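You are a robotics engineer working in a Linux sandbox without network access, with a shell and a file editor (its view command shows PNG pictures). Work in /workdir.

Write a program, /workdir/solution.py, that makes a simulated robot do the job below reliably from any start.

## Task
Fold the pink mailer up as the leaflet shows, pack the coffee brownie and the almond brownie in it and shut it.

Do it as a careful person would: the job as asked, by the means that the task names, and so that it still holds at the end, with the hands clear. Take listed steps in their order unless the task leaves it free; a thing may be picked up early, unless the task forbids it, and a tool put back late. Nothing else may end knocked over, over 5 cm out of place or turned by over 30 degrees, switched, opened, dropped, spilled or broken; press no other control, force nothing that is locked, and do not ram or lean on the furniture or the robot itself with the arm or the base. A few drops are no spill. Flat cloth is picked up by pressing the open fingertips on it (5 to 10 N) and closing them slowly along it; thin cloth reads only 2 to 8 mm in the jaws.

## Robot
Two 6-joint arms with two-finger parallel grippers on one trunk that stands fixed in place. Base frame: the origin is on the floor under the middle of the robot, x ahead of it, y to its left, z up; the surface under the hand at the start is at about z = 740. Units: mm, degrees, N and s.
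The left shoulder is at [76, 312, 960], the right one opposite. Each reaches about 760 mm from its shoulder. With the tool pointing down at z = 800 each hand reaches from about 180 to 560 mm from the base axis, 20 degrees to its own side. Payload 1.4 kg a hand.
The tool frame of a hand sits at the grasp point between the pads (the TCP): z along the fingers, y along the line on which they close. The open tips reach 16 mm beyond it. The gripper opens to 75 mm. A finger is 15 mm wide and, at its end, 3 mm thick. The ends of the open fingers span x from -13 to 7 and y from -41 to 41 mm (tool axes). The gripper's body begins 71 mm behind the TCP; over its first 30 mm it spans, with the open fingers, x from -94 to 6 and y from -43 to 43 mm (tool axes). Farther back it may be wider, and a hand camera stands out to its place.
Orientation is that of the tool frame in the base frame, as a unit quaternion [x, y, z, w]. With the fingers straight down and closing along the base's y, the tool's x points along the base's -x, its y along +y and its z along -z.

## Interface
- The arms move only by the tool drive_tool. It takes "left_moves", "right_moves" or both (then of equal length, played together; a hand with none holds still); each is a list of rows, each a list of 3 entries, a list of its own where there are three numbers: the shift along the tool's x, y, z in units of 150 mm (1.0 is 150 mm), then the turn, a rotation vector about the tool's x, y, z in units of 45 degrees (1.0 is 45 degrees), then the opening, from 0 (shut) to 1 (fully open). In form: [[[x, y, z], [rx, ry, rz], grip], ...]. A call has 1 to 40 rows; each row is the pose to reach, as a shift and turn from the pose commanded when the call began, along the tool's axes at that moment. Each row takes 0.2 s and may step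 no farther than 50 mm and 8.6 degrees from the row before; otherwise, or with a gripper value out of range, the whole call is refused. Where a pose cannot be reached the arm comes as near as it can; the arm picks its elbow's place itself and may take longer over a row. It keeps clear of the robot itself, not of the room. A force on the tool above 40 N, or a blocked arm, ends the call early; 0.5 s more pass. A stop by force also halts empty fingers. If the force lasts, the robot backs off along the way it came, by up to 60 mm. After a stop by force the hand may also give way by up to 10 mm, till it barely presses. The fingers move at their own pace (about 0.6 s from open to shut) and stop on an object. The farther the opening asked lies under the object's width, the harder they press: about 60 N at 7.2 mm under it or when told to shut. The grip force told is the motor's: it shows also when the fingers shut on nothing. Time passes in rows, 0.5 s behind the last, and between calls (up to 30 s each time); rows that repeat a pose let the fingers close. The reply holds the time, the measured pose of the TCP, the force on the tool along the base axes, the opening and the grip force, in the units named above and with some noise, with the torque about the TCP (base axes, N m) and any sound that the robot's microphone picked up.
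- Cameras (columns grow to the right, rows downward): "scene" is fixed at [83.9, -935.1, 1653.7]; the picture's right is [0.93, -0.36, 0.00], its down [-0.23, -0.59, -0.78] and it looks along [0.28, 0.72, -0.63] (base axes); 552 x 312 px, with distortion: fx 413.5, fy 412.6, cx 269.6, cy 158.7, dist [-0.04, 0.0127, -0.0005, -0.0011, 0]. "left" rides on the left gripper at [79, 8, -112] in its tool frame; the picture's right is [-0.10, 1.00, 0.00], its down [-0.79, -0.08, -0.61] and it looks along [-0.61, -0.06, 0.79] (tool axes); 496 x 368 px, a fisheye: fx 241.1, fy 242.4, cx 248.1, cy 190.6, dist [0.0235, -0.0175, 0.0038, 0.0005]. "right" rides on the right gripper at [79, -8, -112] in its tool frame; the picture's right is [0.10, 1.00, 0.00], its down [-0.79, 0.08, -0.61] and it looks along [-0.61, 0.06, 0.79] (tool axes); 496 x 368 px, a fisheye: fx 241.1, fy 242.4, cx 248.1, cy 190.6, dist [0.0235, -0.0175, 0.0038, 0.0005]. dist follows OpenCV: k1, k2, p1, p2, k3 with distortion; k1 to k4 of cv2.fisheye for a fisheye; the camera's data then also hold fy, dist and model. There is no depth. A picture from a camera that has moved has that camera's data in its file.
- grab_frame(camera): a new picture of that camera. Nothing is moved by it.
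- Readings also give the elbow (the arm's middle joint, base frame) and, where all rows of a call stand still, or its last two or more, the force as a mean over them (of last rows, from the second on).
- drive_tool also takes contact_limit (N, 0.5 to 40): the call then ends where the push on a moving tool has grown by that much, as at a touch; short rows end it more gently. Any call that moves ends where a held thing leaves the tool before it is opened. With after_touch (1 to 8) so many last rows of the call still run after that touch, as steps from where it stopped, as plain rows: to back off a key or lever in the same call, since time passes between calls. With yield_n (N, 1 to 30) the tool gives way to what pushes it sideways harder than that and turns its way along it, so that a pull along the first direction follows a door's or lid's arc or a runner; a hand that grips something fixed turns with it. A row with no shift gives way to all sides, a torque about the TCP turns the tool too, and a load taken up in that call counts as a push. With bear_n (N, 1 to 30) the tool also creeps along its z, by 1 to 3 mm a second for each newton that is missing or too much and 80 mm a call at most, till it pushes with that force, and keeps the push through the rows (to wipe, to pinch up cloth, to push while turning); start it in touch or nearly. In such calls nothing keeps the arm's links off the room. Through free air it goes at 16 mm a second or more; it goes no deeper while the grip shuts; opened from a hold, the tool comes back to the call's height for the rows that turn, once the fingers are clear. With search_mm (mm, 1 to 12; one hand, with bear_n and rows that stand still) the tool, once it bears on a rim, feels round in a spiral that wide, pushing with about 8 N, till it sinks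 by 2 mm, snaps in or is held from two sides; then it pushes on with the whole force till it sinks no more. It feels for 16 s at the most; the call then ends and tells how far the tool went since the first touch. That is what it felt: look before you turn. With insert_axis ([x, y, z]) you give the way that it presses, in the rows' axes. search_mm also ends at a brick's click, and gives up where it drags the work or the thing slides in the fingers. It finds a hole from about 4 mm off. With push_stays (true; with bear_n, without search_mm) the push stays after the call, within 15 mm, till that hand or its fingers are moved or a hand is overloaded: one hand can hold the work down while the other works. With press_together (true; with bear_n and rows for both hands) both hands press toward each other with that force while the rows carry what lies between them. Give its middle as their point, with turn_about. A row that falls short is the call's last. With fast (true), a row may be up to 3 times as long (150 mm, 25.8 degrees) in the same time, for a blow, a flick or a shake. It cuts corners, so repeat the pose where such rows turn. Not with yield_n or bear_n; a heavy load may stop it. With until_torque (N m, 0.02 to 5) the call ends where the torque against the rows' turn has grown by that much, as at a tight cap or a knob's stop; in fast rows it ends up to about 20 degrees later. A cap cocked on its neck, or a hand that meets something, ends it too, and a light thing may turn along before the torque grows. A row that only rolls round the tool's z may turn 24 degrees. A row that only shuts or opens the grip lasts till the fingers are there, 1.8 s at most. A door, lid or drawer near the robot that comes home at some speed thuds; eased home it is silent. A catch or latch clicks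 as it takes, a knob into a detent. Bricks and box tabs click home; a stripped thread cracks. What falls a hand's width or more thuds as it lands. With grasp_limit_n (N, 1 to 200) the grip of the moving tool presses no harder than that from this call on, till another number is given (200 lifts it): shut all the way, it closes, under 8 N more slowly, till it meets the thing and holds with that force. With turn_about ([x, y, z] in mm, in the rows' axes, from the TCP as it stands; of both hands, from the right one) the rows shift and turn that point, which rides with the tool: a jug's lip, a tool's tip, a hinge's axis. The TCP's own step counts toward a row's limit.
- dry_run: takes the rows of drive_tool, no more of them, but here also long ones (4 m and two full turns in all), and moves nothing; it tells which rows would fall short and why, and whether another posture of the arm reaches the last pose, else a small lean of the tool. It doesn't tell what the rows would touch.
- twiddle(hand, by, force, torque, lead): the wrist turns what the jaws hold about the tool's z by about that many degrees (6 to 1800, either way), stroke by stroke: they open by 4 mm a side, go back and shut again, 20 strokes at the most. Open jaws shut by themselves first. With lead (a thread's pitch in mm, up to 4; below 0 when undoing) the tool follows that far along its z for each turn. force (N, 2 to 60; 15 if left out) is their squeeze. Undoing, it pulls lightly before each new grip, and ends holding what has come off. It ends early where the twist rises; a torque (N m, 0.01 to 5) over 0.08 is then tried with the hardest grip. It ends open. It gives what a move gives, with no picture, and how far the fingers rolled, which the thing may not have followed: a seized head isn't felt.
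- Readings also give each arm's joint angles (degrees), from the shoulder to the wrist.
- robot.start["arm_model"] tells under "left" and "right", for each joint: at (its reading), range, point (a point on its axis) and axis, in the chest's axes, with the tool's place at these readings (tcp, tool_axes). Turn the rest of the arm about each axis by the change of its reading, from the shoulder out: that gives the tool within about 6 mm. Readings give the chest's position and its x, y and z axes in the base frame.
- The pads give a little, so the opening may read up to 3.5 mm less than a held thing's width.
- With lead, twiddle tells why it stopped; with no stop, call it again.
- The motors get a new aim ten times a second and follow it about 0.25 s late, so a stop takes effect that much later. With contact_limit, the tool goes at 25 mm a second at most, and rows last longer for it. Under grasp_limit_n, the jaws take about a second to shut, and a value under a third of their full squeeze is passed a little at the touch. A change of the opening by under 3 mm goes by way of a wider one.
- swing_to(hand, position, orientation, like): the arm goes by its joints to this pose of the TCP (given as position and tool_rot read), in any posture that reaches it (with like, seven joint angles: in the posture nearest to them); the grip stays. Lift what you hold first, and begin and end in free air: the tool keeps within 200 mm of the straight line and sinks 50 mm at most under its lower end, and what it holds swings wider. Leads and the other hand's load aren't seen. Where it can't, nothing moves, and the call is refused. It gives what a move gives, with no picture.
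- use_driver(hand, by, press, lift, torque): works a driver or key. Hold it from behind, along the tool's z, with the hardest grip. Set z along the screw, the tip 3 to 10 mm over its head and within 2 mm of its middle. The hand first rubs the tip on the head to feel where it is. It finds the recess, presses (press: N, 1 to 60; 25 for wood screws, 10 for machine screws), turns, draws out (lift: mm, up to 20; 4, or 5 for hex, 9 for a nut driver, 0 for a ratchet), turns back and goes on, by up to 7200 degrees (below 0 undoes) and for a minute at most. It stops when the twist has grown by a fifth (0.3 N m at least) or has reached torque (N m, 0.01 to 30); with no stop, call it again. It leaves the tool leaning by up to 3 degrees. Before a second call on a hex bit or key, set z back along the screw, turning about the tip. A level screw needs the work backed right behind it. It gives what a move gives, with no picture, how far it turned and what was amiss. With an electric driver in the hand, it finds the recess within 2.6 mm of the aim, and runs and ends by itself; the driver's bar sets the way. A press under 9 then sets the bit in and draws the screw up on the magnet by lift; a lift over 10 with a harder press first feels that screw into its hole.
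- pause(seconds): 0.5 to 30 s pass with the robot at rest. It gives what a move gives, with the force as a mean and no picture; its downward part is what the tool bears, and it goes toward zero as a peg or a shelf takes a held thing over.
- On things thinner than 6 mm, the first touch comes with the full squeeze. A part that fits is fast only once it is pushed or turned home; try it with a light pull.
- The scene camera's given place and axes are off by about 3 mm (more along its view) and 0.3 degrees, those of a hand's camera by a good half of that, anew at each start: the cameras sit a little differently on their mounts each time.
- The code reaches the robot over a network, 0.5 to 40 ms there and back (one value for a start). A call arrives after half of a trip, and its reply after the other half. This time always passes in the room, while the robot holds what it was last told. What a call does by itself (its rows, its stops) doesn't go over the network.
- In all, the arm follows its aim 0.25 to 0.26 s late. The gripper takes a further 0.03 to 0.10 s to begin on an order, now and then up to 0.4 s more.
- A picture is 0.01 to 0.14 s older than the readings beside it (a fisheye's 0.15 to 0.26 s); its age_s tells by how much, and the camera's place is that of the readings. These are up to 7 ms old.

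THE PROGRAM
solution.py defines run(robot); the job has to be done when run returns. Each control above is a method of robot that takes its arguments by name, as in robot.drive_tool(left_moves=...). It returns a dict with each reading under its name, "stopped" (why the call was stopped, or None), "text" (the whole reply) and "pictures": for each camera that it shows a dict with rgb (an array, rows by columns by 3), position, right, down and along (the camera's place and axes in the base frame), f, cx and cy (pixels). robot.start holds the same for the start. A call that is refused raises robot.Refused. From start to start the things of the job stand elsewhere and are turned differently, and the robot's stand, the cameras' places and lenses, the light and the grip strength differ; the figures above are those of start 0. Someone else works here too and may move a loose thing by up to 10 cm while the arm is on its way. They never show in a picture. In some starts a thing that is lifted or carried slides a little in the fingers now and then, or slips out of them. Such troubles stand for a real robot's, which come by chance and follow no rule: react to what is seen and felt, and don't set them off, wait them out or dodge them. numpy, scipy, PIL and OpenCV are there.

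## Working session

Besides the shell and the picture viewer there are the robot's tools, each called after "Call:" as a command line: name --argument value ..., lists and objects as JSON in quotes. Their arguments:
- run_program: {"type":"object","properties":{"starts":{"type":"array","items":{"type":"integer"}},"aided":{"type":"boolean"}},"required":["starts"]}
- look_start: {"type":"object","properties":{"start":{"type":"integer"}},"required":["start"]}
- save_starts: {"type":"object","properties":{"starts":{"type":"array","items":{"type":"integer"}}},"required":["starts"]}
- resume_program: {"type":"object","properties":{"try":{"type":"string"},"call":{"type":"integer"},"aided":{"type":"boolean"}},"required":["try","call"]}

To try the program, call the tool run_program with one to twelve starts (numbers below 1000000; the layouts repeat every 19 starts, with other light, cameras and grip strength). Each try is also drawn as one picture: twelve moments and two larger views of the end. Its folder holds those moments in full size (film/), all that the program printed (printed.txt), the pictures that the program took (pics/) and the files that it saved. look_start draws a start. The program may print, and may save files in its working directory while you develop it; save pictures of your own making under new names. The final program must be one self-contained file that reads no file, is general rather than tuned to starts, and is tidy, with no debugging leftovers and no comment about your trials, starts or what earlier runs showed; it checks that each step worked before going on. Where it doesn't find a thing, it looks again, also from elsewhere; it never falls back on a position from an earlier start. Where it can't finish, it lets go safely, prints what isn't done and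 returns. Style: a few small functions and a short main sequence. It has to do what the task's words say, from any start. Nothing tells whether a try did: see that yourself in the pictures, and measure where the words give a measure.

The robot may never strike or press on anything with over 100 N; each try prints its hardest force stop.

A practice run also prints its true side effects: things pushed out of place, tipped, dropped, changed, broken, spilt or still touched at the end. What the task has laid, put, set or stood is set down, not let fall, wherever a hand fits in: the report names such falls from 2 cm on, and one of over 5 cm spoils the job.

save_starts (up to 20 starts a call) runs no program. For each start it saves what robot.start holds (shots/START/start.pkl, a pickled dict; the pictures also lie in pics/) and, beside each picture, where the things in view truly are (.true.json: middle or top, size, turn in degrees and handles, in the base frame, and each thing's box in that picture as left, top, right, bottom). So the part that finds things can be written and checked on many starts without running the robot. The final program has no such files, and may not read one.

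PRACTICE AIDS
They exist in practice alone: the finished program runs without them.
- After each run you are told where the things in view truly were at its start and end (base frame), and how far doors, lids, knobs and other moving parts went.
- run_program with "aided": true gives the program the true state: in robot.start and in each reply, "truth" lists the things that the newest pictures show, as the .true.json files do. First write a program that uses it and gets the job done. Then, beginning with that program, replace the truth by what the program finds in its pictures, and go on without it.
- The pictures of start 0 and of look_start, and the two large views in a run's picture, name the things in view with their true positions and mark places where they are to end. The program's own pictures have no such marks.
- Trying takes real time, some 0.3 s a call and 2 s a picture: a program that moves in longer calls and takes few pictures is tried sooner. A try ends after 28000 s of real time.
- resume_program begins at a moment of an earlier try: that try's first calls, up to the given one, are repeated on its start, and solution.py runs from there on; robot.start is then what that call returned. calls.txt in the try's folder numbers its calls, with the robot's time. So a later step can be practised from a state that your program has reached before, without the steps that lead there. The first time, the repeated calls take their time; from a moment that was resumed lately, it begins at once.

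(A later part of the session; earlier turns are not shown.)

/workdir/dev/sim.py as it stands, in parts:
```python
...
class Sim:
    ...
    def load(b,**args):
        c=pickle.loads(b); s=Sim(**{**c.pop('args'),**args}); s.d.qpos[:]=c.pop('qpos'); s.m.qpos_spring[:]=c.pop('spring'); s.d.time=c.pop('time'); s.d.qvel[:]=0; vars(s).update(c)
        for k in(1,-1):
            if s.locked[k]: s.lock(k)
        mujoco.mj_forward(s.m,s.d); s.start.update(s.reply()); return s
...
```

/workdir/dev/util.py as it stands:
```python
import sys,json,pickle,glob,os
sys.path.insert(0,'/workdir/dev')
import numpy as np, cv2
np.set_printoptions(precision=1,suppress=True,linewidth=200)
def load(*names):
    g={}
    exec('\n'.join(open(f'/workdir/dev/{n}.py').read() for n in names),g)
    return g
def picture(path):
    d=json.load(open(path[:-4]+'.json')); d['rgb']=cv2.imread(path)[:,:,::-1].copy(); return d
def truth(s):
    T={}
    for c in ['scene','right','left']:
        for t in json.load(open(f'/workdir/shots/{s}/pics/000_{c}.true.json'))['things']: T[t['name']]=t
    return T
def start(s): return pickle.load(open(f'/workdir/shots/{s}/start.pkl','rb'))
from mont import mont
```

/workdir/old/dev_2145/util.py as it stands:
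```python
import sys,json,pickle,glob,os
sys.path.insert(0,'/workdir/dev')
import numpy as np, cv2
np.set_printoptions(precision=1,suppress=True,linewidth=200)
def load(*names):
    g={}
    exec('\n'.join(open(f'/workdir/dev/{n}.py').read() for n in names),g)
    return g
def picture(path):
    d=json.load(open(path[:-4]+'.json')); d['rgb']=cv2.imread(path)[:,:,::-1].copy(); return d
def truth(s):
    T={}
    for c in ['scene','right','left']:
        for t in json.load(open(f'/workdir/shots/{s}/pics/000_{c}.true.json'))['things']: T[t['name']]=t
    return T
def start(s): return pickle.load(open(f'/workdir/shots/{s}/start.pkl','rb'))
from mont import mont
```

```bash
cd /workdir/runs; for s in 39 40 41 42 43 44 45 46 47 48 38; do echo "== $s"; sed -n '/checkpoint raise_front/,/checkpoint turn_ears/p' 054_start$s/log.txt | grep -E "squeezed|roll 4|fit" | tail -n +2| cut -c1-150 | grep -v slid | tail -11; done
```

```text
== 39
== 40
#223 squeezed:  | l tip(-167,-15,0) off(-2,-1,-2) F(0,0,-17) g59
#224 roll 45:  | l tip(-168,-13,0) off(4,0,-1) F(-1,0,-16) g58
#232 fit 0.98 at (434,5,-92) B=70 Lid=-4 Li=11
#236 squeezed:  | r tip(166,-14,2) off(1,-1,0) F(0,0,-18) g66
#237 roll 45:  | r tip(168,-15,1) off(-1,-1,0) F(0,0,-16) g57
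#245 fit 0.98 at (435,6,-92) B=70 Lid=-4 Ri=13 Li=11
#249 squeezed:  | r tip(61,-61,1) off(1,-5,0) F(0,1,-19) g61
#250 roll 41:  | r tip(59,-62,2) off(2,-5,5) F(0,0,-18) g58
#258 fit 0.98 at (434,6,-92) F=19 B=68 Lid=-4 Ri=13 Li=10
#273 fit 0.98 at (434,4,-92) F=76 B=68 Lid=-4 Ri=14 Li=12
== 41
#219 squeezed:  | l tip(-165,-15,1) off(0,-1,-1) F(0,0,-17) g62
#220 roll 45:  | l tip(-167,-14,1) off(3,0,0) F(-1,0,-16) g57
#228 fit 0.99 at (432,0,-90) B=67 Lid=-2 Li=12
#234 squeezed:  | r tip(168,-13,0) off(3,1,-1) F(-1,0,-18) g57
#235 roll 45:  | r tip(168,-12,-1) off(-2,2,-2) F(0,0,-15) g57
#243 fit 0.99 at (432,0,-91) B=68 Lid=-4 Ri=14 Li=11
#248 squeezed:  | r tip(63,-62,-1) off(3,-5,-2) F(0,1,-18) g61
#249 roll 41:  | r tip(60,-63,0) off(1,2,0) F(0,0,-17) g58
#257 fit 0.99 at (434,2,-90) F=18 B=66 Lid=-4 Ri=12 Li=12
#270 fit 0.99 at (434,0,-90) F=74 B=66 Lid=-3 Ri=14 Li=13
== 42
#233 fit 0.98 at (428,-6,-91) B=68 Lid=-3 Ri=12 Li=12
#236 squeezed:  | r tip(65,-66,-2) off(5,-9,-3) F(-1,2,-20) g57
#237 roll 41:  | r tip(63,-65,-2) off(3,-1,-2) F(0,0,-16) g53
#245 fit 0.98 at (426,-6,-91) B=67 Lid=-6 Ri=11 Li=12
#249 squeezed:  | r tip(64,-65,-1) off(5,-9,-3) F(-1,1,-19) g56
#250 roll 41:  | r tip(62,-66,-1) off(3,-2,-2) F(0,0,-16) g53
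#258 fit 0.98 at (427,-6,-91) F=3 B=68 Lid=-6 Ri=11 Li=12
#261 squeezed:  | r tip(65,-65,-2) off(5,-8,-3) F(-1,1,-19) g61
#262 roll 41:  | r tip(63,-64,1) off(3,0,1) F(-1,0,-17) g57
#270 fit 0.98 at (426,-7,-91) F=18 B=65 Lid=-4 Ri=11 Li=12
#283 fit 0.98 at (427,-6,-90) F=75 B=65 Lid=-3 Ri=13 Li=12
== 43
#331 fit 0.98 at (430,-2,-94) F=3 B=67 Lid=-5 Ri=14 Li=12
#337 squeezed:  | r tip(60,-68,-2) off(1,-11,-4) F(0,2,-19) g58
#338 roll 41:  | r tip(59,-63,-3) off(0,1,-3) F(0,0,-16) g53
#346 fit 0.97 at (434,-2,-94) F=6 B=67 Lid=-6 Ri=14 Li=12
#352 squeezed:  | r tip(64,-70,-3) off(4,-13,-5) F(-1,2,-19) g57
#353 roll 41:  | r tip(62,-66,-3) off(3,-2,-3) F(0,0,-16) g53
#361 fit 0.98 at (434,-4,-94) F=2 B=66 Lid=-4 Ri=14 Li=13
#367 squeezed:  | r tip(64,-68,-3) off(5,-11,-5) F(-1,2,-19) g61
#368 roll 41:  | r tip(63,-64,0) off(3,0,0) F(0,0,-17) g57
#376 fit 0.98 at (434,-4,-93) F=18 B=64 Lid=-3 Ri=14 Li=13
#395 fit 0.97 at (434,-4,-92) F=76 B=64 Lid=-3 Ri=15 Li=13
== 44
#220 fit 0.97 at (433,2,-90) B=73 Lid=-8 Li=10
#226 squeezed:  | l tip(-165,-14,1) off(-1,-1,-2) F(0,0,-17) g58
#227 roll 45:  | l tip(-165,-12,0) off(4,2,-1) F(-1,0,-16) g56
#235 fit 0.98 at (433,4,-90) B=71 Lid=-5 Li=19
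#241 squeezed:  | r tip(167,-14,1) off(3,0,0) F(-1,0,-19) g64
#242 roll 45:  | r tip(169,-15,1) off(-1,-1,0) F(0,0,-16) g56
#250 fit 0.98 at (433,5,-91) B=71 Lid=-5 Ri=12 Li=19
#254 squeezed:  | r tip(62,-60,1) off(2,-4,-2) F(0,0,-18) g63
#255 roll 41:  | r tip(60,-62,2) off(-1,0,2) F(0,0,-17) g59
#263 fit 0.97 at (434,4,-90) F=15 B=66 Lid=-4 Ri=12 Li=19
#277 fit 0.98 at (433,5,-90) F=76 B=67 Lid=-4 Ri=15 Li=22
== 45
#216 squeezed:  | l tip(-167,-16,-1) off(-3,-2,-3) F(0,0,-17) g57
#217 roll 45:  | l tip(-167,-14,0) off(2,-1,-1) F(0,0,-15) g57
#225 fit 0.98 at (429,2,-92) B=68 Lid=-2 Li=12
#231 squeezed:  | r tip(166,-15,1) off(1,-1,-1) F(0,0,-17) g59
#232 roll 45:  | r tip(166,-15,0) off(-3,-1,-1) F(1,0,-16) g57
#240 fit 0.98 at (430,2,-92) B=68 Lid=-2 Ri=12 Li=12
#245 squeezed:  | r tip(62,-63,0) off(2,-6,-1) F(0,1,-19) g57
#246 roll 41:  | r tip(60,-62,2) off(0,0,1) F(0,0,-17) g57
#254 fit 0.98 at (430,2,-92) F=16 B=64 Lid=-2 Ri=13 Li=12
#268 fit 0.99 at (430,1,-91) F=76 B=64 Lid=-2 Ri=15 Li=12
== 46
#189 squeezed:  | l tip(-164,-16,0) off(0,-3,-2) F(0,0,-17) g61
#190 roll 45:  | l tip(-167,-14,0) off(2,1,-1) F(0,0,-15) g57
#199 fit 0.97 at (432,1,-90) B=70 Lid=-4 Li=16
#205 squeezed:  | r tip(165,-14,0) off(1,0,-1) F(0,0,-18) g63
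#206 roll 45:  | r tip(168,-14,0) off(-2,0,0) F(0,0,-16) g57
#214 fit 0.97 at (430,-1,-90) B=70 Lid=-6 Ri=10 Li=16
#218 squeezed:  | r tip(62,-60,0) off(2,-4,-1) F(0,0,-18) g61
#219 roll 41:  | r tip(59,-62,1) off(0,2,1) F(0,-1,-17) g58
#227 fit 0.98 at (430,-2,-90) F=19 B=67 Lid=-5 Ri=10 Li=18
#243 fit 0.98 at (430,-2,-90) F=76 B=67 Lid=-5 Ri=14 Li=18
== 47
#392 fit 0.98 at (432,0,-89) B=64 Lid=-2 Li=11
#396 squeezed:  | r tip(166,-16,0) off(1,-3,-2) F(0,0,-17) g62
#397 roll 45:  | r tip(168,-14,1) off(-2,-1,-1) F(0,0,-16) g58
#405 fit 0.98 at (432,1,-89) B=65 Lid=-3 Ri=10 Li=10
#408 squeezed:  | r tip(168,-14,0) off(3,0,-1) F(-1,0,-18) g58
#410 roll 45:  | r tip(168,-13,-1) off(-1,1,-2) F(0,0,-15) g54
#418 fit 0.98 at (432,0,-90) B=65 Lid=-3 Ri=12 Li=10
#424 squeezed:  | r tip(58,-64,1) off(-2,-7,0) F(0,1,-19) g61
#425 roll 41:  | r tip(57,-64,1) off(-2,0,1) F(0,0,-17) g58
#433 fit 0.99 at (432,0,-90) F=19 B=67 Lid=-6 Ri=12 Li=10
#449 fit 0.98 at (434,-1,-89) F=75 B=67 Lid=-6 Ri=12 Li=12
== 48
#202 squeezed:  | l tip(-167,-15,-1) off(-2,-1,-2) F(0,0,-17) g62
#203 roll 45:  | l tip(-168,-14,-2) off(2,1,-2) F(0,0,-15) g58
#211 fit 0.99 at (432,3,-90) B=67 Lid=-3 Li=10
#217 squeezed:  | r tip(165,-14,3) off(1,0,2) F(0,0,-19) g65
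#218 roll 45:  | r tip(168,-14,1) off(-1,0,0) F(0,0,-16) g56
#226 fit 0.99 at (432,2,-90) B=66 Lid=-2 Ri=11 Li=10
#229 squeezed:  | r tip(63,-61,2) off(4,-4,1) F(-1,1,-21) g63
#230 roll 41:  | r tip(60,-63,3) off(8,-11,9) F(-1,1,-19) g58
#238 fit 0.99 at (432,2,-90) F=19 B=66 Lid=-5 Ri=12 Li=10
#251 fit 0.99 at (437,2,-89) F=72 B=68 Lid=-6 Ri=14 Li=11
== 38
#230 fit 0.97 at (430,3,-89) B=66 Lid=-0 Li=10
#233 squeezed:  | l tip(-166,-13,-1) off(-1,1,-2) F(0,0,-17) g58
#235 roll 45:  | l tip(-166,-13,-2) off(3,2,-2) F(0,0,-15) g55
#243 fit 0.97 at (431,4,-89) B=66 Lid=-0 Li=15
#249 squeezed:  | r tip(167,-15,1) off(3,-2,-1) F(0,0,-18) g57
#250 roll 45:  | r tip(168,-15,0) off(-2,0,0) F(0,0,-16) g57
#258 fit 0.97 at (430,4,-89) B=67 Lid=-4 Ri=11 Li=14
#262 squeezed:  | r tip(62,-62,0) off(3,-5,-2) F(0,1,-18) g61
#263 roll 41:  | r tip(61,-63,1) off(1,0,1) F(0,0,-17) g58
#271 fit 0.98 at (432,5,-89) F=16 B=67 Lid=-6 Ri=11 Li=15
#284 fit 0.98 at (430,4,-89) F=77 B=67 Lid=-6 Ri=12 Li=15
```

View /workdir/runs/054_start38/film.png

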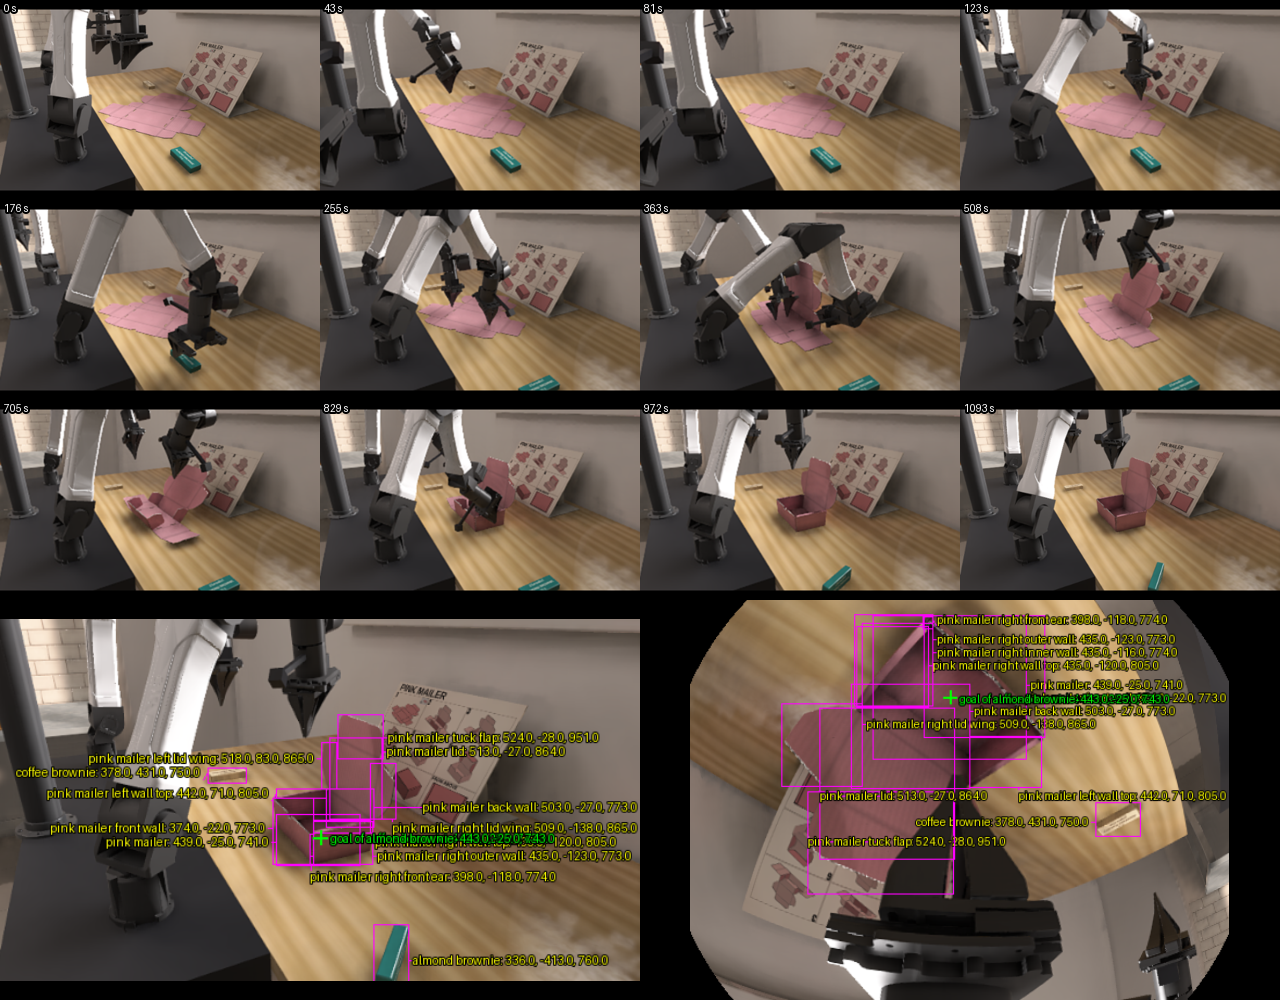

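```bash
cd /workdir/dev; cat pics.py; python3 - <<'E'
import pickle
S=pickle.load(open('/workdir/runs/054_start38/shots.pkl','rb'))
print([(s['n'],s['cam']) for s in S if s['n']>385])
E
python3 pics.py 054_start38 0.8 3 395 398 414 420 436 461; sed -n 392,404p ../runs/054_start38/calls.txt | cut -c1-200; ls ../runs/054_start38
```

```text
#!/usr/bin/env python3
"""pics.py run scale cols n1 n2 ... [crop=l,t,r,b]: montage of the program's pictures by call number"""
import sys; sys.path.insert(0,'/workdir/dev')
from util import *
S=pickle.load(open(sorted(glob.glob(f'/workdir/runs/{sys.argv[1]}*'))[0]+'/shots.pkl','rb')); crop=None; ims=[]
for a in sys.argv[4:]:
    if a.startswith('crop='): crop=list(map(int,a[5:].split(',')))
for a in sys.argv[4:]:
    if a.isdigit():
        s=min(S,key=lambda s:abs(s['n']-int(a))); im=s['pic']['rgb'][:,:,::-1].copy()
        if crop and s['cam']=='scene': im=im[crop[1]:crop[3],crop[0]:crop[2]].copy()
        cv2.putText(im,str(s['n']),(3,12),0,0.4,(0,255,255),1); ims.append(im)
mont(ims,float(sys.argv[2]),int(sys.argv[3]))
[(388, 'left'), (390, 'right'), (395, 'right'), (398, 'right'), (405, 'left'), (407, 'right'), (411, 'right'), (414, 'right'), (420, 'right'), (427, 'left'), (429, 'right'), (433, 'right'), (436, 'right'), (439, 'right'), (442, 'right'), (446, 'right'), (449, 'left'), (451, 'right'), (455, 'right'), (458, 'right'), (461, 'right'), (468, 'left'), (470, 'right'), (474, 'right'), (477, 'right'), (481, 'right'), (485, 'right'), (489, 'right'), (492, 'left'), (494, 'right'), (498, 'right')]
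392 896.1 s drive_tool
393 897.7 s drive_tool
394 898.7 s pause
395 898.7 s grab_frame
396 902.0 s drive_tool
397 903.0 s pause
398 903.0 s grab_frame
399 905.4 s drive_tool
400 913.3 s drive_tool
401 914.4 s drive_tool
402 917.2 s drive_tool
403 922.3 s drive_tool
404 923.3 s pause
calls.txt
ck_begin_back.pkl
ck_calibrate.pkl
ck_clear_table.pkl
ck_pack_both.pkl
ck_raise_back.pkl
ck_raise_front.pkl
ck_raise_sides.pkl
ck_turn_ears.pkl
film
film.png
fits.pkl
log.txt
pics
printed.txt
shots.pkl
solution.py
```

View /workdir/v/m.png

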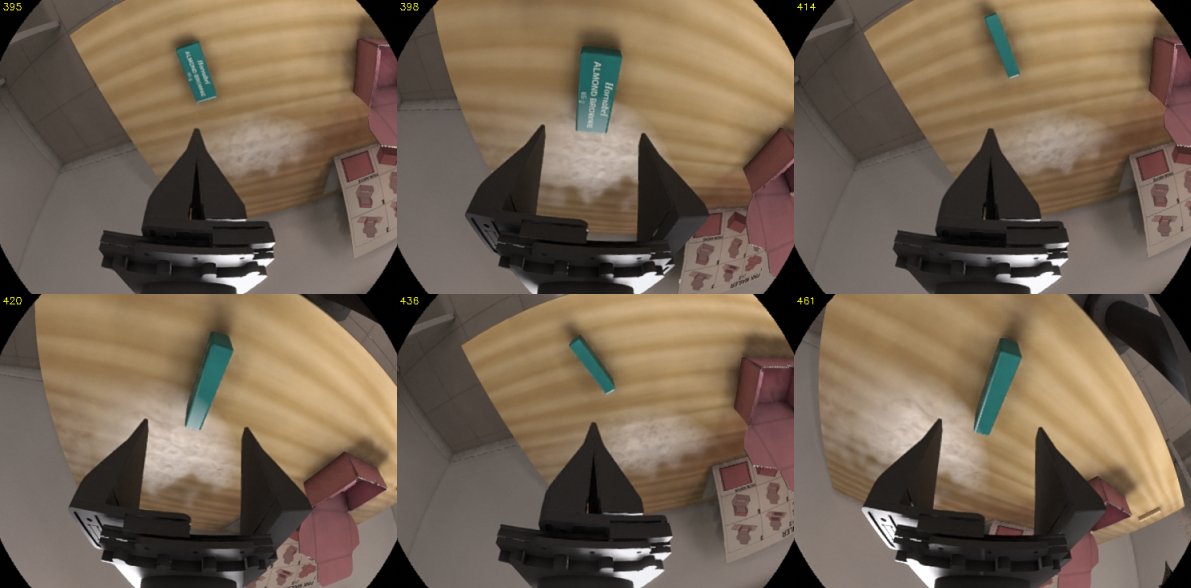

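```bash
cd /workdir/runs; for d in 05[0-3]_*; do grep -E -B1 -A6 "roll 41" $d/log.txt | grep -E "squeezed|roll 41|fit" | awk -v d=$d '/squeezed/{s=$0} /roll 41/{r=$0} /fit/{if(r){split(s,a,"|");split(r,b,"|"); match($0,/err\([^)]*\)/); e=substr($0,RSTART,RLENGTH); f=""; if(match($0,/ F=[-0-9]*/)) f=substr($0,RSTART,RLENGTH); print d, a[2], "|", b[2], e, f; r=""}}'; done; cat ../dev/sim.py | head -150
```

```text
052_start10  r tip(64,-60,2) off(4,-2,1) F(-1,1,-20) g58 |  r tip(60,-60,2) off(10,-10,10) F(-2,1,-20) g58 err(-0.5,2.3,0.3) 
052_start11  r tip(63,-65,0) off(2,-8,-1) F(-1,2,-20) g57 |  r tip(63,-61,2) off(2,2,1) F(-1,0,-17) g57 err(-0.1,1.8,-0.6) 
052_start13  r tip(61,-69,-2) off(1,-11,-3) F(0,2,-20) g55 |  r tip(60,-63,-2) off(1,1,-3) F(0,0,-16) g53 err(-1.7,0.3,-0.4) 
052_start13  r tip(62,-67,-2) off(2,-10,-2) F(-1,2,-20) g57 |  r tip(61,-62,0) off(1,2,0) F(0,0,-17) g57 err(-2.0,-0.4,-0.4) 
052_start14  r tip(62,-64,-1) off(1,-7,-2) F(0,1,-19) g61 |  r tip(61,-61,1) off(1,3,1) F(0,-1,-17) g58 err(-1.3,1.3,0.1) 
052_start15  r tip(64,-63,-1) off(4,-6,-2) F(-1,1,-19) g61 |  r tip(62,-63,2) off(3,0,1) F(-1,0,-17) g58 err(0.7,1.0,-0.3) 
052_start17  r tip(62,-62,1) off(3,-5,-1) F(0,1,-19) g62 |  r tip(60,-63,2) off(0,-1,3) F(0,0,-17) g59 err(-0.8,1.3,-0.3) 
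052_start18  r tip(65,-62,0) off(5,-5,-2) F(-1,1,-19) g61 |  r tip(63,-62,1) off(10,-15,8) F(-2,2,-19) g59 err(-1.2,0.4,-0.1) 
052_start3  r tip(63,-63,0) off(3,-6,-1) F(-1,1,-20) g61 |  r tip(61,-62,1) off(1,1,0) F(0,0,-17) g58 err(0.2,0.5,-0.2) 
052_start4  r tip(63,-64,-1) off(4,-7,-4) F(0,1,-18) g56 |  r tip(62,-62,0) off(3,2,0) F(-1,0,-17) g56 err(-0.7,0.5,-0.5) 
052_start6  r tip(58,-60,2) off(-2,-3,0) F(0,1,-19) g54 |  r tip(56,-62,0) off(-3,2,-1) F(1,0,-17) g53 err(-1.1,1.4,0.0) 
052_start6  r tip(62,-58,0) off(1,-1,0) F(0,0,-18) g62 |  r tip(59,-60,2) off(-1,3,2) F(0,-1,-18) g58 err(-1.2,2.4,0.0) 
052_start8  r tip(62,-63,1) off(3,-7,-2) F(0,1,-19) g58 |  r tip(61,-63,1) off(0,0,1) F(0,0,-17) g58 err(-0.2,0.5,0.2) 
053_start19  r tip(63,-62,0) off(2,-5,-1) F(0,1,-19) g61 |  r tip(62,-62,1) off(2,1,1) F(0,0,-17) g58 err(-1.6,1.6,0.2) 
053_start20  r tip(64,-64,0) off(4,-7,-1) F(-1,1,-19) g61 |  r tip(60,-63,1) off(0,0,1) F(0,0,-17) g58 err(-0.0,1.2,0.1) 
053_start21  r tip(60,-61,2) off(1,-5,-1) F(0,1,-19) g61 |  r tip(58,-64,3) off(-1,1,2) F(0,0,-17) g58 err(0.6,1.0,-0.2) 
053_start23  r tip(62,-61,1) off(2,-4,0) F(0,1,-19) g61 |  r tip(61,-61,1) off(1,2,1) F(0,0,-17) g58 err(0.6,2.2,-0.5) 
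053_start24  r tip(56,-67,-1) off(-4,-10,-2) F(1,2,-19) g61 |  r tip(53,-65,-2) off(-6,-1,-2) F(1,0,-16) g54 err(-1.7,0.4,-0.5) 
053_start24  r tip(59,-67,-1) off(-1,-9,-2) F(0,2,-19) g61 |  r tip(57,-65,1) off(-2,0,0) F(0,0,-17) g58 err(-1.0,0.6,0.0) 
053_start24  r tip(56,-65,0) off(-3,-8,-3) F(1,1,-18) g58 |  r tip(55,-63,0) off(-5,2,0) F(1,0,-16) g55 err(-2.5,-0.5,-0.3) 
053_start25  r tip(61,-59,2) off(1,-2,1) F(0,1,-19) g63 |  r tip(59,-60,2) off(4,-5,6) F(-1,0,-18) g59 err(-0.2,1.0,-0.2) 
053_start26  r tip(62,-60,3) off(2,-3,2) F(-1,1,-21) g61 |  r tip(61,-61,3) off(2,3,3) F(-1,-1,-18) g59 err(-0.8,-0.0,-0.0) 
053_start28  r tip(63,-66,-1) off(2,-9,-2) F(0,1,-19) g58 |  r tip(61,-64,0) off(1,-1,-1) F(0,0,-17) g58 err(2.3,0.8,-0.8) 
053_start30  r tip(64,-68,-1) off(4,-11,-2) F(-1,2,-20) g54 |  r tip(62,-65,-1) off(4,0,-2) F(-1,0,-16) g52 err(-1.0,0.5,-0.0) 
053_start30  r tip(64,-64,-2) off(4,-7,-3) F(-1,1,-19) g61 |  r tip(62,-61,0) off(4,4,0) F(-1,-1,-17) g58 err(0.3,1.4,-0.0) 
053_start31  r tip(65,-62,-1) off(5,-5,-2) F(-1,1,-19) g61 |  r tip(62,-62,0) off(3,2,0) F(-1,0,-17) g58 err(-0.2,2.0,0.1) 
053_start33  r tip(63,-64,-3) off(2,-6,-4) F(0,1,-17) g62 |  r tip(62,-61,-1) off(2,2,-1) F(0,0,-17) g58 err(-0.8,0.1,-0.2) 
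053_start35  r tip(61,-64,-1) off(1,-7,-2) F(0,1,-19) g58 |  r tip(60,-62,1) off(0,2,0) F(0,0,-17) g58 err(-0.9,2.5,0.2) 
"""My own small physics model of the arms and the card, from measured values. Offers the robot's calls."""
import os,sys,pickle,copy
os.environ['MUJOCO_GL']='disable'
sys.path.insert(0,'/workdir/dev')
import mujoco
from util import *
K=load('p1_math','p2_arm','p3_cam','p4_model'); globals().update({k:K[k] for k in 'Arm pose inv apply turn turn_of PANELS folded X Y Z Rotation SHOULDER UPPER FORE CRANK WRIST WRIST_IN_TOOL FRICTION LOW HIGH sin cos unit heading nudge'.split()})
KP=np.array([80,80,80,10,10,10.]); KD=np.array([5,5,5,1.5,1.5,1.5])
NAME={'floor':'pink mailer','front':'front wall','back':'back wall','lid':'lid','tuck':'tuck flap'}
for s,w in((1,'right'),(-1,'left')):
    for k,n in{'front ear':'front ear','back ear':'back ear','wing':'lid wing','outer':'outer wall','rim':'wall top','inner':'inner wall'}.items(): NAME[k,s]=w+' '+n
def tag(n): return n if isinstance(n,str) else ('R' if n[1]>0 else 'L')+n[0].replace(' ','_')
CREASE=dict(front=4.5,back=4.5,lid=4.1,tuck=3.9,wing=2.65,outer=2.9,rim=2.9,inner=1.5); CREASE['front ear']=CREASE['back ear']=1.44
HINGES=[n for n in PANELS if n!='floor']
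def f(v,k=1e-3): return ' '.join(f'{x*k:.6g}' for x in np.ravel(v))
def quat(R): return f(np.roll(Rotation.from_matrix(R).as_quat(),1),1)
def xml(mu,mucard):
    meshes=[]
    def mesh(name,V): meshes.append(f'<mesh name="{name}" vertex="{f(V)}"/>'); return f'type="mesh" mesh="{name}"'
    def panel(n,origin):
        parent,point,axis,outline=PANELS[n]; o=np.array(outline,float); p=np.r_[point,0] if parent else np.zeros(3)
        if n[0]=='inner': o=o[abs(o[:,0])<231]; o[:,0]=np.clip(o[:,0],-229.3,229.3)
        if 'ear' in n[0]: o[:,1]=np.sign(o[:,1])*np.maximum(abs(o[:,1]),65.3)
        lo,hi=o.min(0),o.max(0)
        if n in('floor','front','back','lid') or n[0] in('outer','rim'): g=f'type="box" pos="{f(np.r_[(lo+hi)/2,0]-p)}" size="{f(np.r_[(hi-lo)/2,1.5])}"'
        else: g=mesh(tag(n),[np.r_[q,z]-p for q in o for z in(-1.5,1.5)])
        more=''
        def block(name,a,b,extra=''): a,b=np.array(a,float),np.array(b,float); return f'<geom name="{name}" class="card" type="box" pos="{f(np.r_[(a+b)/2,0]-p)}" size="{f(np.r_[abs(b-a)/2,1.5])}" {extra}/>'
        if n=='floor':
            g=f'type="box" size="{f([90,61.5,1.5])}"'
            more=''.join(block(f'floor{k}{i}',(k*u0,v0),(k*u1,v1)) for k in(1,-1) for i,(u0,u1,v0,v1) in enumerate([(95.2,98.3,-61.5,61.5),(90,95.2,-61.5,-46),(90,95.2,-20,20),(90,95.2,46,61.5)]))
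        if n[0]=='inner': more=''.join(block(f'{tag(n)}tab{k}',(n[1]*222,k*22),(n[1]*232.2,k*43)) for k in(1,-1))
        j=f'<joint name="{tag(n)}" axis="{f(axis,1)}" stiffness="{0.72*CREASE[n if isinstance(n,str) else n[0]]*180/np.pi/1000}" frictionloss="{0.72*CREASE[n if isinstance(n,str) else n[0]]*9/1000}" solreffriction="0.004 1" solimpfriction="0.999 0.9999 0.001" damping="0.004" armature="2e-5" range="-178 178" limited="true"/>' if parent else '<joint type="free" name="floor"/>'
        return f'<body name="{tag(n)}" pos="{f(p-origin)}">{j}<geom name="{tag(n)}" class="card" {g}/>'+more+''.join(panel(c,p) for c in PANELS if PANELS[c][0]==n)+'</body>'
    def ring(z,s):
        lo=np.interp(-z,[-16,0,20,38,71],[-8,-18,-35,-53,-90]); t=np.interp(-z,[-16,0,20,40,60,71],[3,5,11.5,21,32,32])
        return [(x,s*y,z) for x in(4,lo) for y in(0,t)]
    def arm(a,s):
        J=lambda i,ax: f'<joint name="{a}{i}" axis="{ax}" damping="{KD[i]}" armature="{0.04 if i<3 else 0.005}" frictionloss="{np.radians(FRICTION[i])*KP[i]}" solreffriction="0.004 1" solimpfriction="0.999 0.9999 0.001"/>'
        fingers=''.join(f'<body name="{a}f{k}" gravcomp="1"><joint name="{a}f{k}" type="slide" axis="0 {k} 0" armature="0.6" damping="120" range="0 0.0375" limited="true"/>'+''.join(f'<geom name="{a}_finger{"+" if k>0 else "-"}{i}" class="hand" mass="0.02" {mesh(f"{a}f{k}{i}",ring(z0,k)+ring(z1,k))}/>' for i,(z0,z1) in enumerate([(16,0),(0,-20),(-20,-38),(-38,-71)]))+'</body>' for k in(1,-1))
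        Rt=np.diag([-1.,1,-1]); e=FORE*np.array([-sin(CRANK),0,cos(CRANK)])
        return f'''<body name="{a}0" pos="{f([60,-300*s,960])}" gravcomp="1">{J(0,f"0 0 {s}")}<geom class="ghost" size="0.03" mass="0.5"/>
<body pos="{f([SHOULDER,0,0])}" gravcomp="1">{J(1,"0 1 0")}<geom name="{a}_upper" class="hand" type="capsule" size="0.034" fromto="0 0 0.02 0 0 {UPPER/1000}" mass="1.2"/>
<body pos="{f([0,0,UPPER])}" gravcomp="1">{J(2,"0 1 0")}<geom name="{a}_fore" class="hand" type="capsule" size="0.03" fromto="-0.06 0 0 {f(e)}" mass="1"/>
<body pos="{f(e)}" gravcomp="1">{J(3,"0 1 0")}<geom name="{a}_wrist" class="hand" type="capsule" size="0.034" fromto="{f([0,0,WRIST])} {f([-70,0,WRIST])}" mass="0.4"/>
<body pos="{f([0,0,WRIST])}" quat="{quat(turn(Y*180)@turn(X*90*s))}" gravcomp="1">{J(4,f"{-s} 0 0")}<geom class="ghost" size="0.03" mass="0.3"/>
<body gravcomp="1">{J(5,f"0 0 {-s}")}<geom class="ghost" size="0.03" mass="0.1"/>
<body name="{a}tool" pos="{f(-Rt@WRIST_IN_TOOL)}" quat="{quat(Rt)}" gravcomp="1">
<geom name="{a}_body" class="hand" type="box" pos="-0.044 0 -0.086" size="0.05 0.043 0.015" mass="0.3"/>
<geom name="{a}_motor" class="hand" type="cylinder" pos="-0.044 0 -0.135" size="0.031 0.035" mass="0.3"/>
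<geom name="{a}_cam" class="hand" type="box" pos="0.08 0 -0.118" size="0.016 0.018 0.016" mass="0.03"/>
<geom name="{a}_bracket" class="hand" type="box" pos="0.03 0 -0.121" size="0.04 0.01 0.006" mass="0.01"/>{fingers}</body></body></body></body></body></body></body>'''
    world=panel('floor',np.zeros(3))+arm('l',-1)+arm('r',1)+''.join(f'<body name="b{i}" pos="0.4 {y} 0.75"><joint type="free" name="b{i}"/><geom name="brownie{i}" class="card" type="box" size="0.0525 0.02 0.01" mass="0.08" friction="0.5"/></body>' for i,y in enumerate((.6,-.6)))
    act=''.join(f'<position joint="{a}{i}" kp="{KP[i]}"/>' for a in'lr' for i in range(6))+''.join(f'<position joint="{a}f1" kp="33000" forcerange="-120 120" forcelimited="true"/>' for a in'lr')
    eq=''.join(f'<joint joint1="{a}f1" joint2="{a}f-1" solref="0.004 1" solimp="0.99 0.999 0.001"/>' for a in'lr')
    ex=''
    return f'''<mujoco><compiler angle="degree"/><option timestep="0.002" integrator="implicitfast" cone="elliptic" impratio="5" iterations="40" tolerance="1e-7" noslip_iterations="2"/>
<default><geom solref="0.004 1" solimp="0.99 0.999 0.0005"/>
<default class="card"><geom density="165" friction="{mucard}" contype="1" conaffinity="15"/></default>
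<default class="hand"><geom friction="{mu}" contype="2" conaffinity="9"/></default><default class="ghost"><geom contype="0" conaffinity="0" group="3"/></default></default>
<asset>{"".join(meshes)}</asset><worldbody><geom name="table" type="plane" size="2 2 1" pos="0 0 0.74" friction="0.35" contype="8" conaffinity="3"/>
<geom name="trunk" type="box" pos="0.01 0 0.82" size="0.15 0.445 0.035" contype="8" conaffinity="3"/>{world}</worldbody><contact>{ex}</contact><equality>{eq}</equality><actuator>{act}</actuator></mujoco>'''.replace('name="l_','contype="4" conaffinity="11" name="l_')
BASE=start(17)
class Sim:
    class Refused(Exception): pass
    def __init__(s,box=(410,0,-90),angles={},seed=0,noise=0.0,mu=0.7,mucard=0.4,stiff=1.0):
        s.args=dict(seed=seed,noise=noise,mu=mu,mucard=mucard,stiff=stiff); s.m=m=mujoco.MjModel.from_xml_string(xml(mu,mucard)); s.d=d=mujoco.MjData(m); r=np.random.default_rng(seed)
        adr=lambda n: m.joint(n).qposadr[0]
        s.h=np.array([adr(tag(n)) for n in HINGES]); s.j={a:np.array([adr(f'{a[0]}{i}') for i in range(6)]) for a in('left','right')}; s.g={a:adr(a[0]+'f1') for a in s.j}
        for n in HINGES: m.joint(tag(n)).stiffness[0]*=stiff
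        s.off={a:r.normal(0,0.13*noise,6) for a in s.j}
        for a in s.j:
            for i in range(6): m.joint(f'{a[0]}{i}').frictionloss[0]*=1+0.2*noise*r.uniform(-1,1)
        st=dict(BASE); st['chest position']=[0,0,960]; st['chest axes']=np.eye(3).tolist()
        s.kin={a:Arm(st,a) for a in s.j}; s.target={a:s.kin[a].angles.copy() for a in s.j}; s.command={a:s.kin[a].reading for a in s.j}; s.grip={a:1. for a in s.j}; s.jaw={a:1. for a in s.j}; s.limit={a:60 for a in s.j}
        for a in s.j: d.qpos[s.j[a]]=np.radians(s.target[a]+s.off[a]); d.qpos[s.g[a]]=d.qpos[adr(a[0]+'f-1')]=0.0375
        s.locked={1:False,-1:False}; s.set(box,angles); s.film=[]; s.touch={}; s.start=dict(st); s.run(0.3); s.start.update(s.reply()); s.start['truth']=s.truth()
    def set(s,box=None,angles=None):
        if box is not None: s.d.qpos[:7]=[box[0]/1e3,box[1]/1e3,.7415,cos(box[2]/2),0,0,sin(box[2]/2)]
        if angles is not None:
            a=np.array([angles.get(n,angles.get(n[0],0)) for n in HINGES],float); s.d.qpos[s.h]=np.radians(a); s.m.qpos_spring[s.h]=np.radians(np.maximum(0,a-8.5+8*np.cos(np.radians(a))*[n=='back' for n in HINGES])*(a>5))
            for n in('front','back'):
                if angles.get(n,0)>48: s.m.qpos_spring[s.h[HINGES.index(n)]]=np.radians(65+2*(n=='back'))
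            for k in(1,-1):
                if all(angles.get((n,k),angles.get(n,0))>75 for n in('outer','rim','inner')): s.lock(k)
        s.d.qvel[:]=0; mujoco.mj_forward(s.m,s.d)
    def lock(s,k):
        s.locked[k]=True
        for n in('outer','rim','inner'): j=s.m.joint(tag((n,k))); j.stiffness[0]=5; s.m.qpos_spring[j.qposadr[0]]=np.radians(dict(outer=90,rim=80,inner=100)[n]); j.damping[0]=0.03
    def angles(s): return dict(zip(HINGES,np.degrees(s.d.qpos[s.h])))
    def box(s): return pose(s.d.qpos[:3]*1e3,s.d.xmat[s.m.body('floor').id].reshape(3,3))
    def save(s): return pickle.dumps(dict(args=s.args,qpos=s.d.qpos,spring=s.m.qpos_spring,time=s.d.time,**{k:getattr(s,k) for k in'target command grip jaw limit locked'.split()}))
    @staticmethod
    def load(b,**args):
        c=pickle.loads(b); s=Sim(**{**c.pop('args'),**args}); s.d.qpos[:]=c.pop('qpos'); s.m.qpos_spring[:]=c.pop('spring'); s.d.time=c.pop('time'); s.d.qvel[:]=0; vars(s).update(c)
        for k in(1,-1):
            if s.locked[k]: s.lock(k)
        mujoco.mj_forward(s.m,s.d); s.start.update(s.reply()); return s
    def contacts(s):
        out={}; F=np.zeros(6); total={'l':np.zeros(3),'r':np.zeros(3)}; B=inv(s.box())
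        for i,c in enumerate(s.d.contact):
            a,b=s.m.geom(c.geom1).name,s.m.geom(c.geom2).name; mujoco.mj_contactForce(s.m,s.d,i,F); w=c.frame.reshape(3,3).T@F[:3]
            for n,k in((a,-1),(b,1)):
                if n[1]=='_': total[n[0]]+=k*w
            a,b=[('floor' if x.startswith('floor') else x) for x in(a,b)]
            if F[0]>0.01 and('table' not in(a,b) or '_' in(a[1],b[1])):
                key=tuple(sorted((a,b),key=lambda n:(n[1]!='_',n))); e=out.setdefault(key,[0,np.zeros(3)]); e[0]+=F[0]; e[1]+=F[0]*apply(B,c.pos*1e3)
        return {k:(v[0],v[1]/v[0]) for k,v in out.items()},total
    def said(s,least=0.15): return ' '.join(f"{a}>{b}:{F:.1f}@{p[0]:.0f},{p[1]:.0f},{p[2]:.0f}" for(a,b),(F,p) in s.contacts()[0].items() if F>least)
    def run(s,seconds,goal=None,watch=None):
        n=int(round(seconds/0.02)); first=dict(s.target); m,d=s.m,s.d; free=np.array([not(h[0] in('outer','rim','inner') and s.locked[h[1]]) for h in HINGES])
        for i in range(1,n+1):
            for k,a in enumerate(s.j):
                if goal and a in goal: s.target[a]=first[a]+(goal[a]-first[a])*i/n
                d.ctrl[6*k:6*k+6]=np.radians(s.target[a]+s.off[a]); s.jaw[a]+=np.clip(s.grip[a]-s.jaw[a],-.033,.033); d.ctrl[12+k]=s.jaw[a]*0.0375-(0.002 if s.jaw[a]<=0 else 0); m.actuator_forcerange[12+k]=[-2*s.limit[a],120]
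            mujoco.mj_step(m,d,10)
            t=np.degrees(d.qpos[s.h]); r=np.degrees(m.qpos_spring[s.h]); r2=np.maximum(r,np.where(t>27,.575*(t-27),t-27)); r2=np.minimum(r2,np.where(t>-27,t+27,.575*(t+27))); m.qpos_spring[s.h[free]]=np.radians(r2[free])
            if i%5==0:
                A=s.angles()
                for k in(1,-1):
                    if not s.locked[k] and A['outer',k]>60:
                        p=apply(folded(('inner',k),A),[k*230.4,0,0])
                        if abs(p[0]*k-91.7)<2.2 and A['rim',k]>78: s.lock(k); free=np.array([not(h[0] in('outer','rim','inner') and s.locked[h[1]]) for h in HINGES]); s.sound='click'
                C,total=s.contacts()
                for key,(F,p) in C.items(): s.touch[key]=max(s.touch.get(key,0),F)
                if watch and max(np.linalg.norm(total[a[0]]) for a in watch)>40: return 'stopped: the force on the tool passed its limit at 40 N'
    def reply(s,stopped=None):
        r=dict(t=round(s.d.time,1),stopped=stopped,text='heard: click, click' if getattr(s,'sound',None) else ''); s.sound=None; total=s.contacts()[1]
        for k,a in enumerate(s.j):
            T=s.kin[a].forward(np.degrees(s.d.qpos[s.j[a]])-s.off[a]); r[a+'_position']=T[:3,3].tolist(); r[a+'_tool_rot']=Rotation.from_matrix(T[:3,:3]).as_quat().tolist()
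            r[a+'_finger_gap']=s.d.qpos[s.g[a]]*2e3; r[a+'_contact_force']=total[a[0]].tolist(); r[a+'_grasp_force']=max(0,-s.d.actuator_force[12+k]/2)
        return r
    def drive_tool(s,left_moves=None,right_moves=None,grasp_limit_n=None,**o):
        moves={a:v for a,v in(('left',left_moves),('right',right_moves)) if v}; first=dict(s.command); stopped=None; far=False
        for a in moves:
            if grasp_limit_n: s.limit[a]=min(60,grasp_limit_n)
        for i in range(len(next(iter(moves.values())))):
            goal={}
            for a in moves:
                p,w,s.grip[a]=moves[a][i]; s.command[a]=first[a]@pose(np.array(p)*150,turn(np.array(w)*45)); goal[a]=np.clip(s.kin[a].inverse(s.command[a]),LOW-3,HIGH+3)
            stopped=s.run(0.2,goal,moves)
            if s.every and i%s.every==0: s.snap()
            if stopped:
                for a in s.j: s.target[a]=np.degrees(s.d.qpos[s.j[a]])-s.off[a]; s.command[a]=s.kin[a].forward(s.target[a])
                break
        s.run(0.4); return s.reply(stopped)
    every=0
    def swing_to(s,hand,position,orientation):
        s.command[hand]=pose(position,Rotation.from_quat(orientation).as_matrix()); s.run(0.4,{hand:s.kin[hand].inverse(s.command[hand])}); return s.reply()
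    def pause(s,seconds): s.run(seconds); return s.reply()
```

```bash
cd /workdir/runs; for d in 054_* ; do echo "$d $(grep -E 'slid 1/|fit |checkpoint' $d/log.txt | awk '/checkpoint/{if($3=="turn_ears")exit; printf "[%s]",substr($3,1,7)} /slid 1/{s=1; printf " %s>", p} /fit/{match($0,/at \([^)]*\)/); p=substr($0,RSTART+3,RLENGTH-3); if(s)printf "%s",p; s=0}')"; done; grep -h "slid 5/" 054_start4[0-7]/log.txt | cut -c1-140 | awk 'NR%4==1' | head -20
```

```text
054_start38 [calibra][clear_t][begin_b] (408,14,-54)>(400,2,-74) (400,2,-74)>(396,-1,-84) (396,-1,-84)>(396,-2,-89)[raise_b][raise_f] (398,-1,-89)>(430,1,-89)
054_start39 [calibra][clear_t][begin_b] (495,29,150)>(498,14,173) (498,14,173)>(508,9,-172) (508,9,-172)>(512,8,-156) (512,8,-156)>(460,16,-129) (460,16,-129)>(428,8,-111) (428,8,-111)>(419,3,-105) (419,3,-105)>(415,2,-102) (415,2,-102)>(412,3,-102) (412,3,-102)>(411,3,-100)
054_start40 [calibra][clear_t][begin_b] (478,147,-178)>(460,28,-148) (460,28,-148)>(407,4,-102) (407,4,-102)>(403,2,-98) (403,2,-98)>(401,1,-96)[raise_b][raise_f] (403,1,-96)>(434,2,-92)
054_start41 [calibra][clear_t][begin_b] (332,38,-109)>(346,7,-95) (346,7,-95)>(346,2,-92)[raise_b] (348,2,-92)>(396,-1,-94)[raise_f] (398,-2,-93)>(432,-2,-91)
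054_start42 [calibra][clear_t][begin_b] (408,-49,-68)>(404,-14,-86) (404,-14,-86)>(402,-5,-90)[raise_b][raise_f] (400,-4,-91)>(428,-4,-91)
054_start43 [calibra][clear_t][begin_b] (450,9,162)>(454,8,176) (454,8,176)>(458,6,-174) (458,6,-174)>(460,6,-163) (460,6,-163)>(458,7,-149) (458,7,-149)>(418,6,-115) (418,6,-115)>(411,2,-104) (411,2,-104)>(406,0,-100) (406,0,-100)>(405,0,-98)[raise_b][raise_f] (406,0,-98)>(429,0,-94)
054_start44 [calibra][clear_t][begin_b] (462,9,-89)>(411,1,-92) (411,1,-92)>(404,0,-93)[raise_b][raise_f] (406,-1,-93)>(433,0,-90)
054_start45 [calibra][clear_t][begin_b] (326,6,-101)>(331,4,-94)[raise_b] (333,4,-94)>(390,1,-94) (390,1,-94)>(398,0,-94)[raise_f] (398,0,-94)>(429,0,-92)
054_start46 [calibra][clear_t][begin_b] (430,112,-96)>(410,27,-94) (410,27,-94)>(403,6,-94)[raise_b][raise_f] (403,5,-93)>(432,0,-90)
054_start47 [calibra][clear_t][begin_b] (250,23,-96)>(277,-2,-73) (277,-2,-73)>(278,-1,-69) (278,-1,-69)>(284,0,-65) (284,0,-65)>(285,-2,-64) (285,-2,-64)>(285,-4,-62) (285,-4,-62)>(300,3,-57) (302,3,-56)>(281,2,-80) (281,2,-80)>(275,2,-82) (275,2,-82)>(273,4,-83) (273,4,-83)>(276,3,-85) (276,3,-85)>(278,2,-86)[raise_b] (277,4,-86)>(349,2,-86) (349,2,-86)>(366,1,-88)[raise_f] (368,2,-88)>(423,0,-88) (423,0,-88)>(432,0,-89)
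054_start48 [calibra][clear_t][begin_b] (340,102,-88)>(358,18,-89)[raise_b] (360,17,-88)>(396,2,-92)[raise_f] (396,2,-92)>(432,2,-90)
054_start49 [calibra][clear_t][begin_b] (354,-14,-96)>(380,-2,-93)[raise_b][raise_f] (378,-2,-94)>(423,-2,-93) (423,-2,-93)>(432,0,-92)
#111 slid 5/28:  | l tip(-15,-66,3) off(-1,1,0) F(1,2,-5) g0 | r tip(27,153,4) off(-2,0,1) F(-1,2,-5) g0
#206 slid 5/7:  | l tip(-130,17,3) off(-1,5,0) F(1,2,-5) g0 | r tip(122,56,4) off(-2,3,1) F(0,3,-5) g0
#204 slid 5/7:  | l tip(-131,29,5) off(0,1,2) F(0,3,-6) g0 | r tip(123,51,3) off(-1,4,0) F(0,3,-5) g0
#121 slid 5/17:  | l tip(43,-100,4) off(0,0,1) F(3,1,-5) g0 | r tip(-26,114,3) off(-1,0,0) F(-3,0,-5) g0
#173 slid 5/21:  | l tip(-48,-98,4) off(-2,2,1) F(2,-1,-5) g0 | r tip(88,80,2) off(1,0,-1) F(-1,2,-5) g0
#263 slid 5/7:  | l tip(-129,6,4) off(0,3,1) F(0,2,-5) g0 | r tip(120,58,3) off(-1,3,0) F(0,3,-4) g0
#123 slid 5/6:  | l tip(-103,-33,3) off(-1,0,0) F(2,-2,-6) g0 | r tip(115,22,3) off(2,-9,0) F(0,5,-6) g0
#109 slid 5/16:  | l tip(-49,-23,4) off(2,-1,1) F(3,0,-6) g0 | r tip(174,5,3) off(2,2,0) F(2,0,-5) g0
#140 slid 5/10:  | l tip(-106,41,3) off(-1,-1,0) F(0,-2,-5) g0 | r tip(117,33,7) off(1,29,3) F(0,1,-1) g0
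#201 slid 5/7:  | l tip(-104,63,2) off(-7,0,-1) F(0,0,-6) g0 | r tip(109,-12,6) off(1,15,3) F(0,3,-4) g0
#272 slid 5/5:  | l tip(-98,47,4) off(7,15,1) F(1,1,-4) g0
#356 slid 5/10:  | l tip(-125,67,2) off(0,3,-1) F(0,2,-4) g0 | r tip(128,62,5) off(-3,7,2) F(0,2,-5) g0
```

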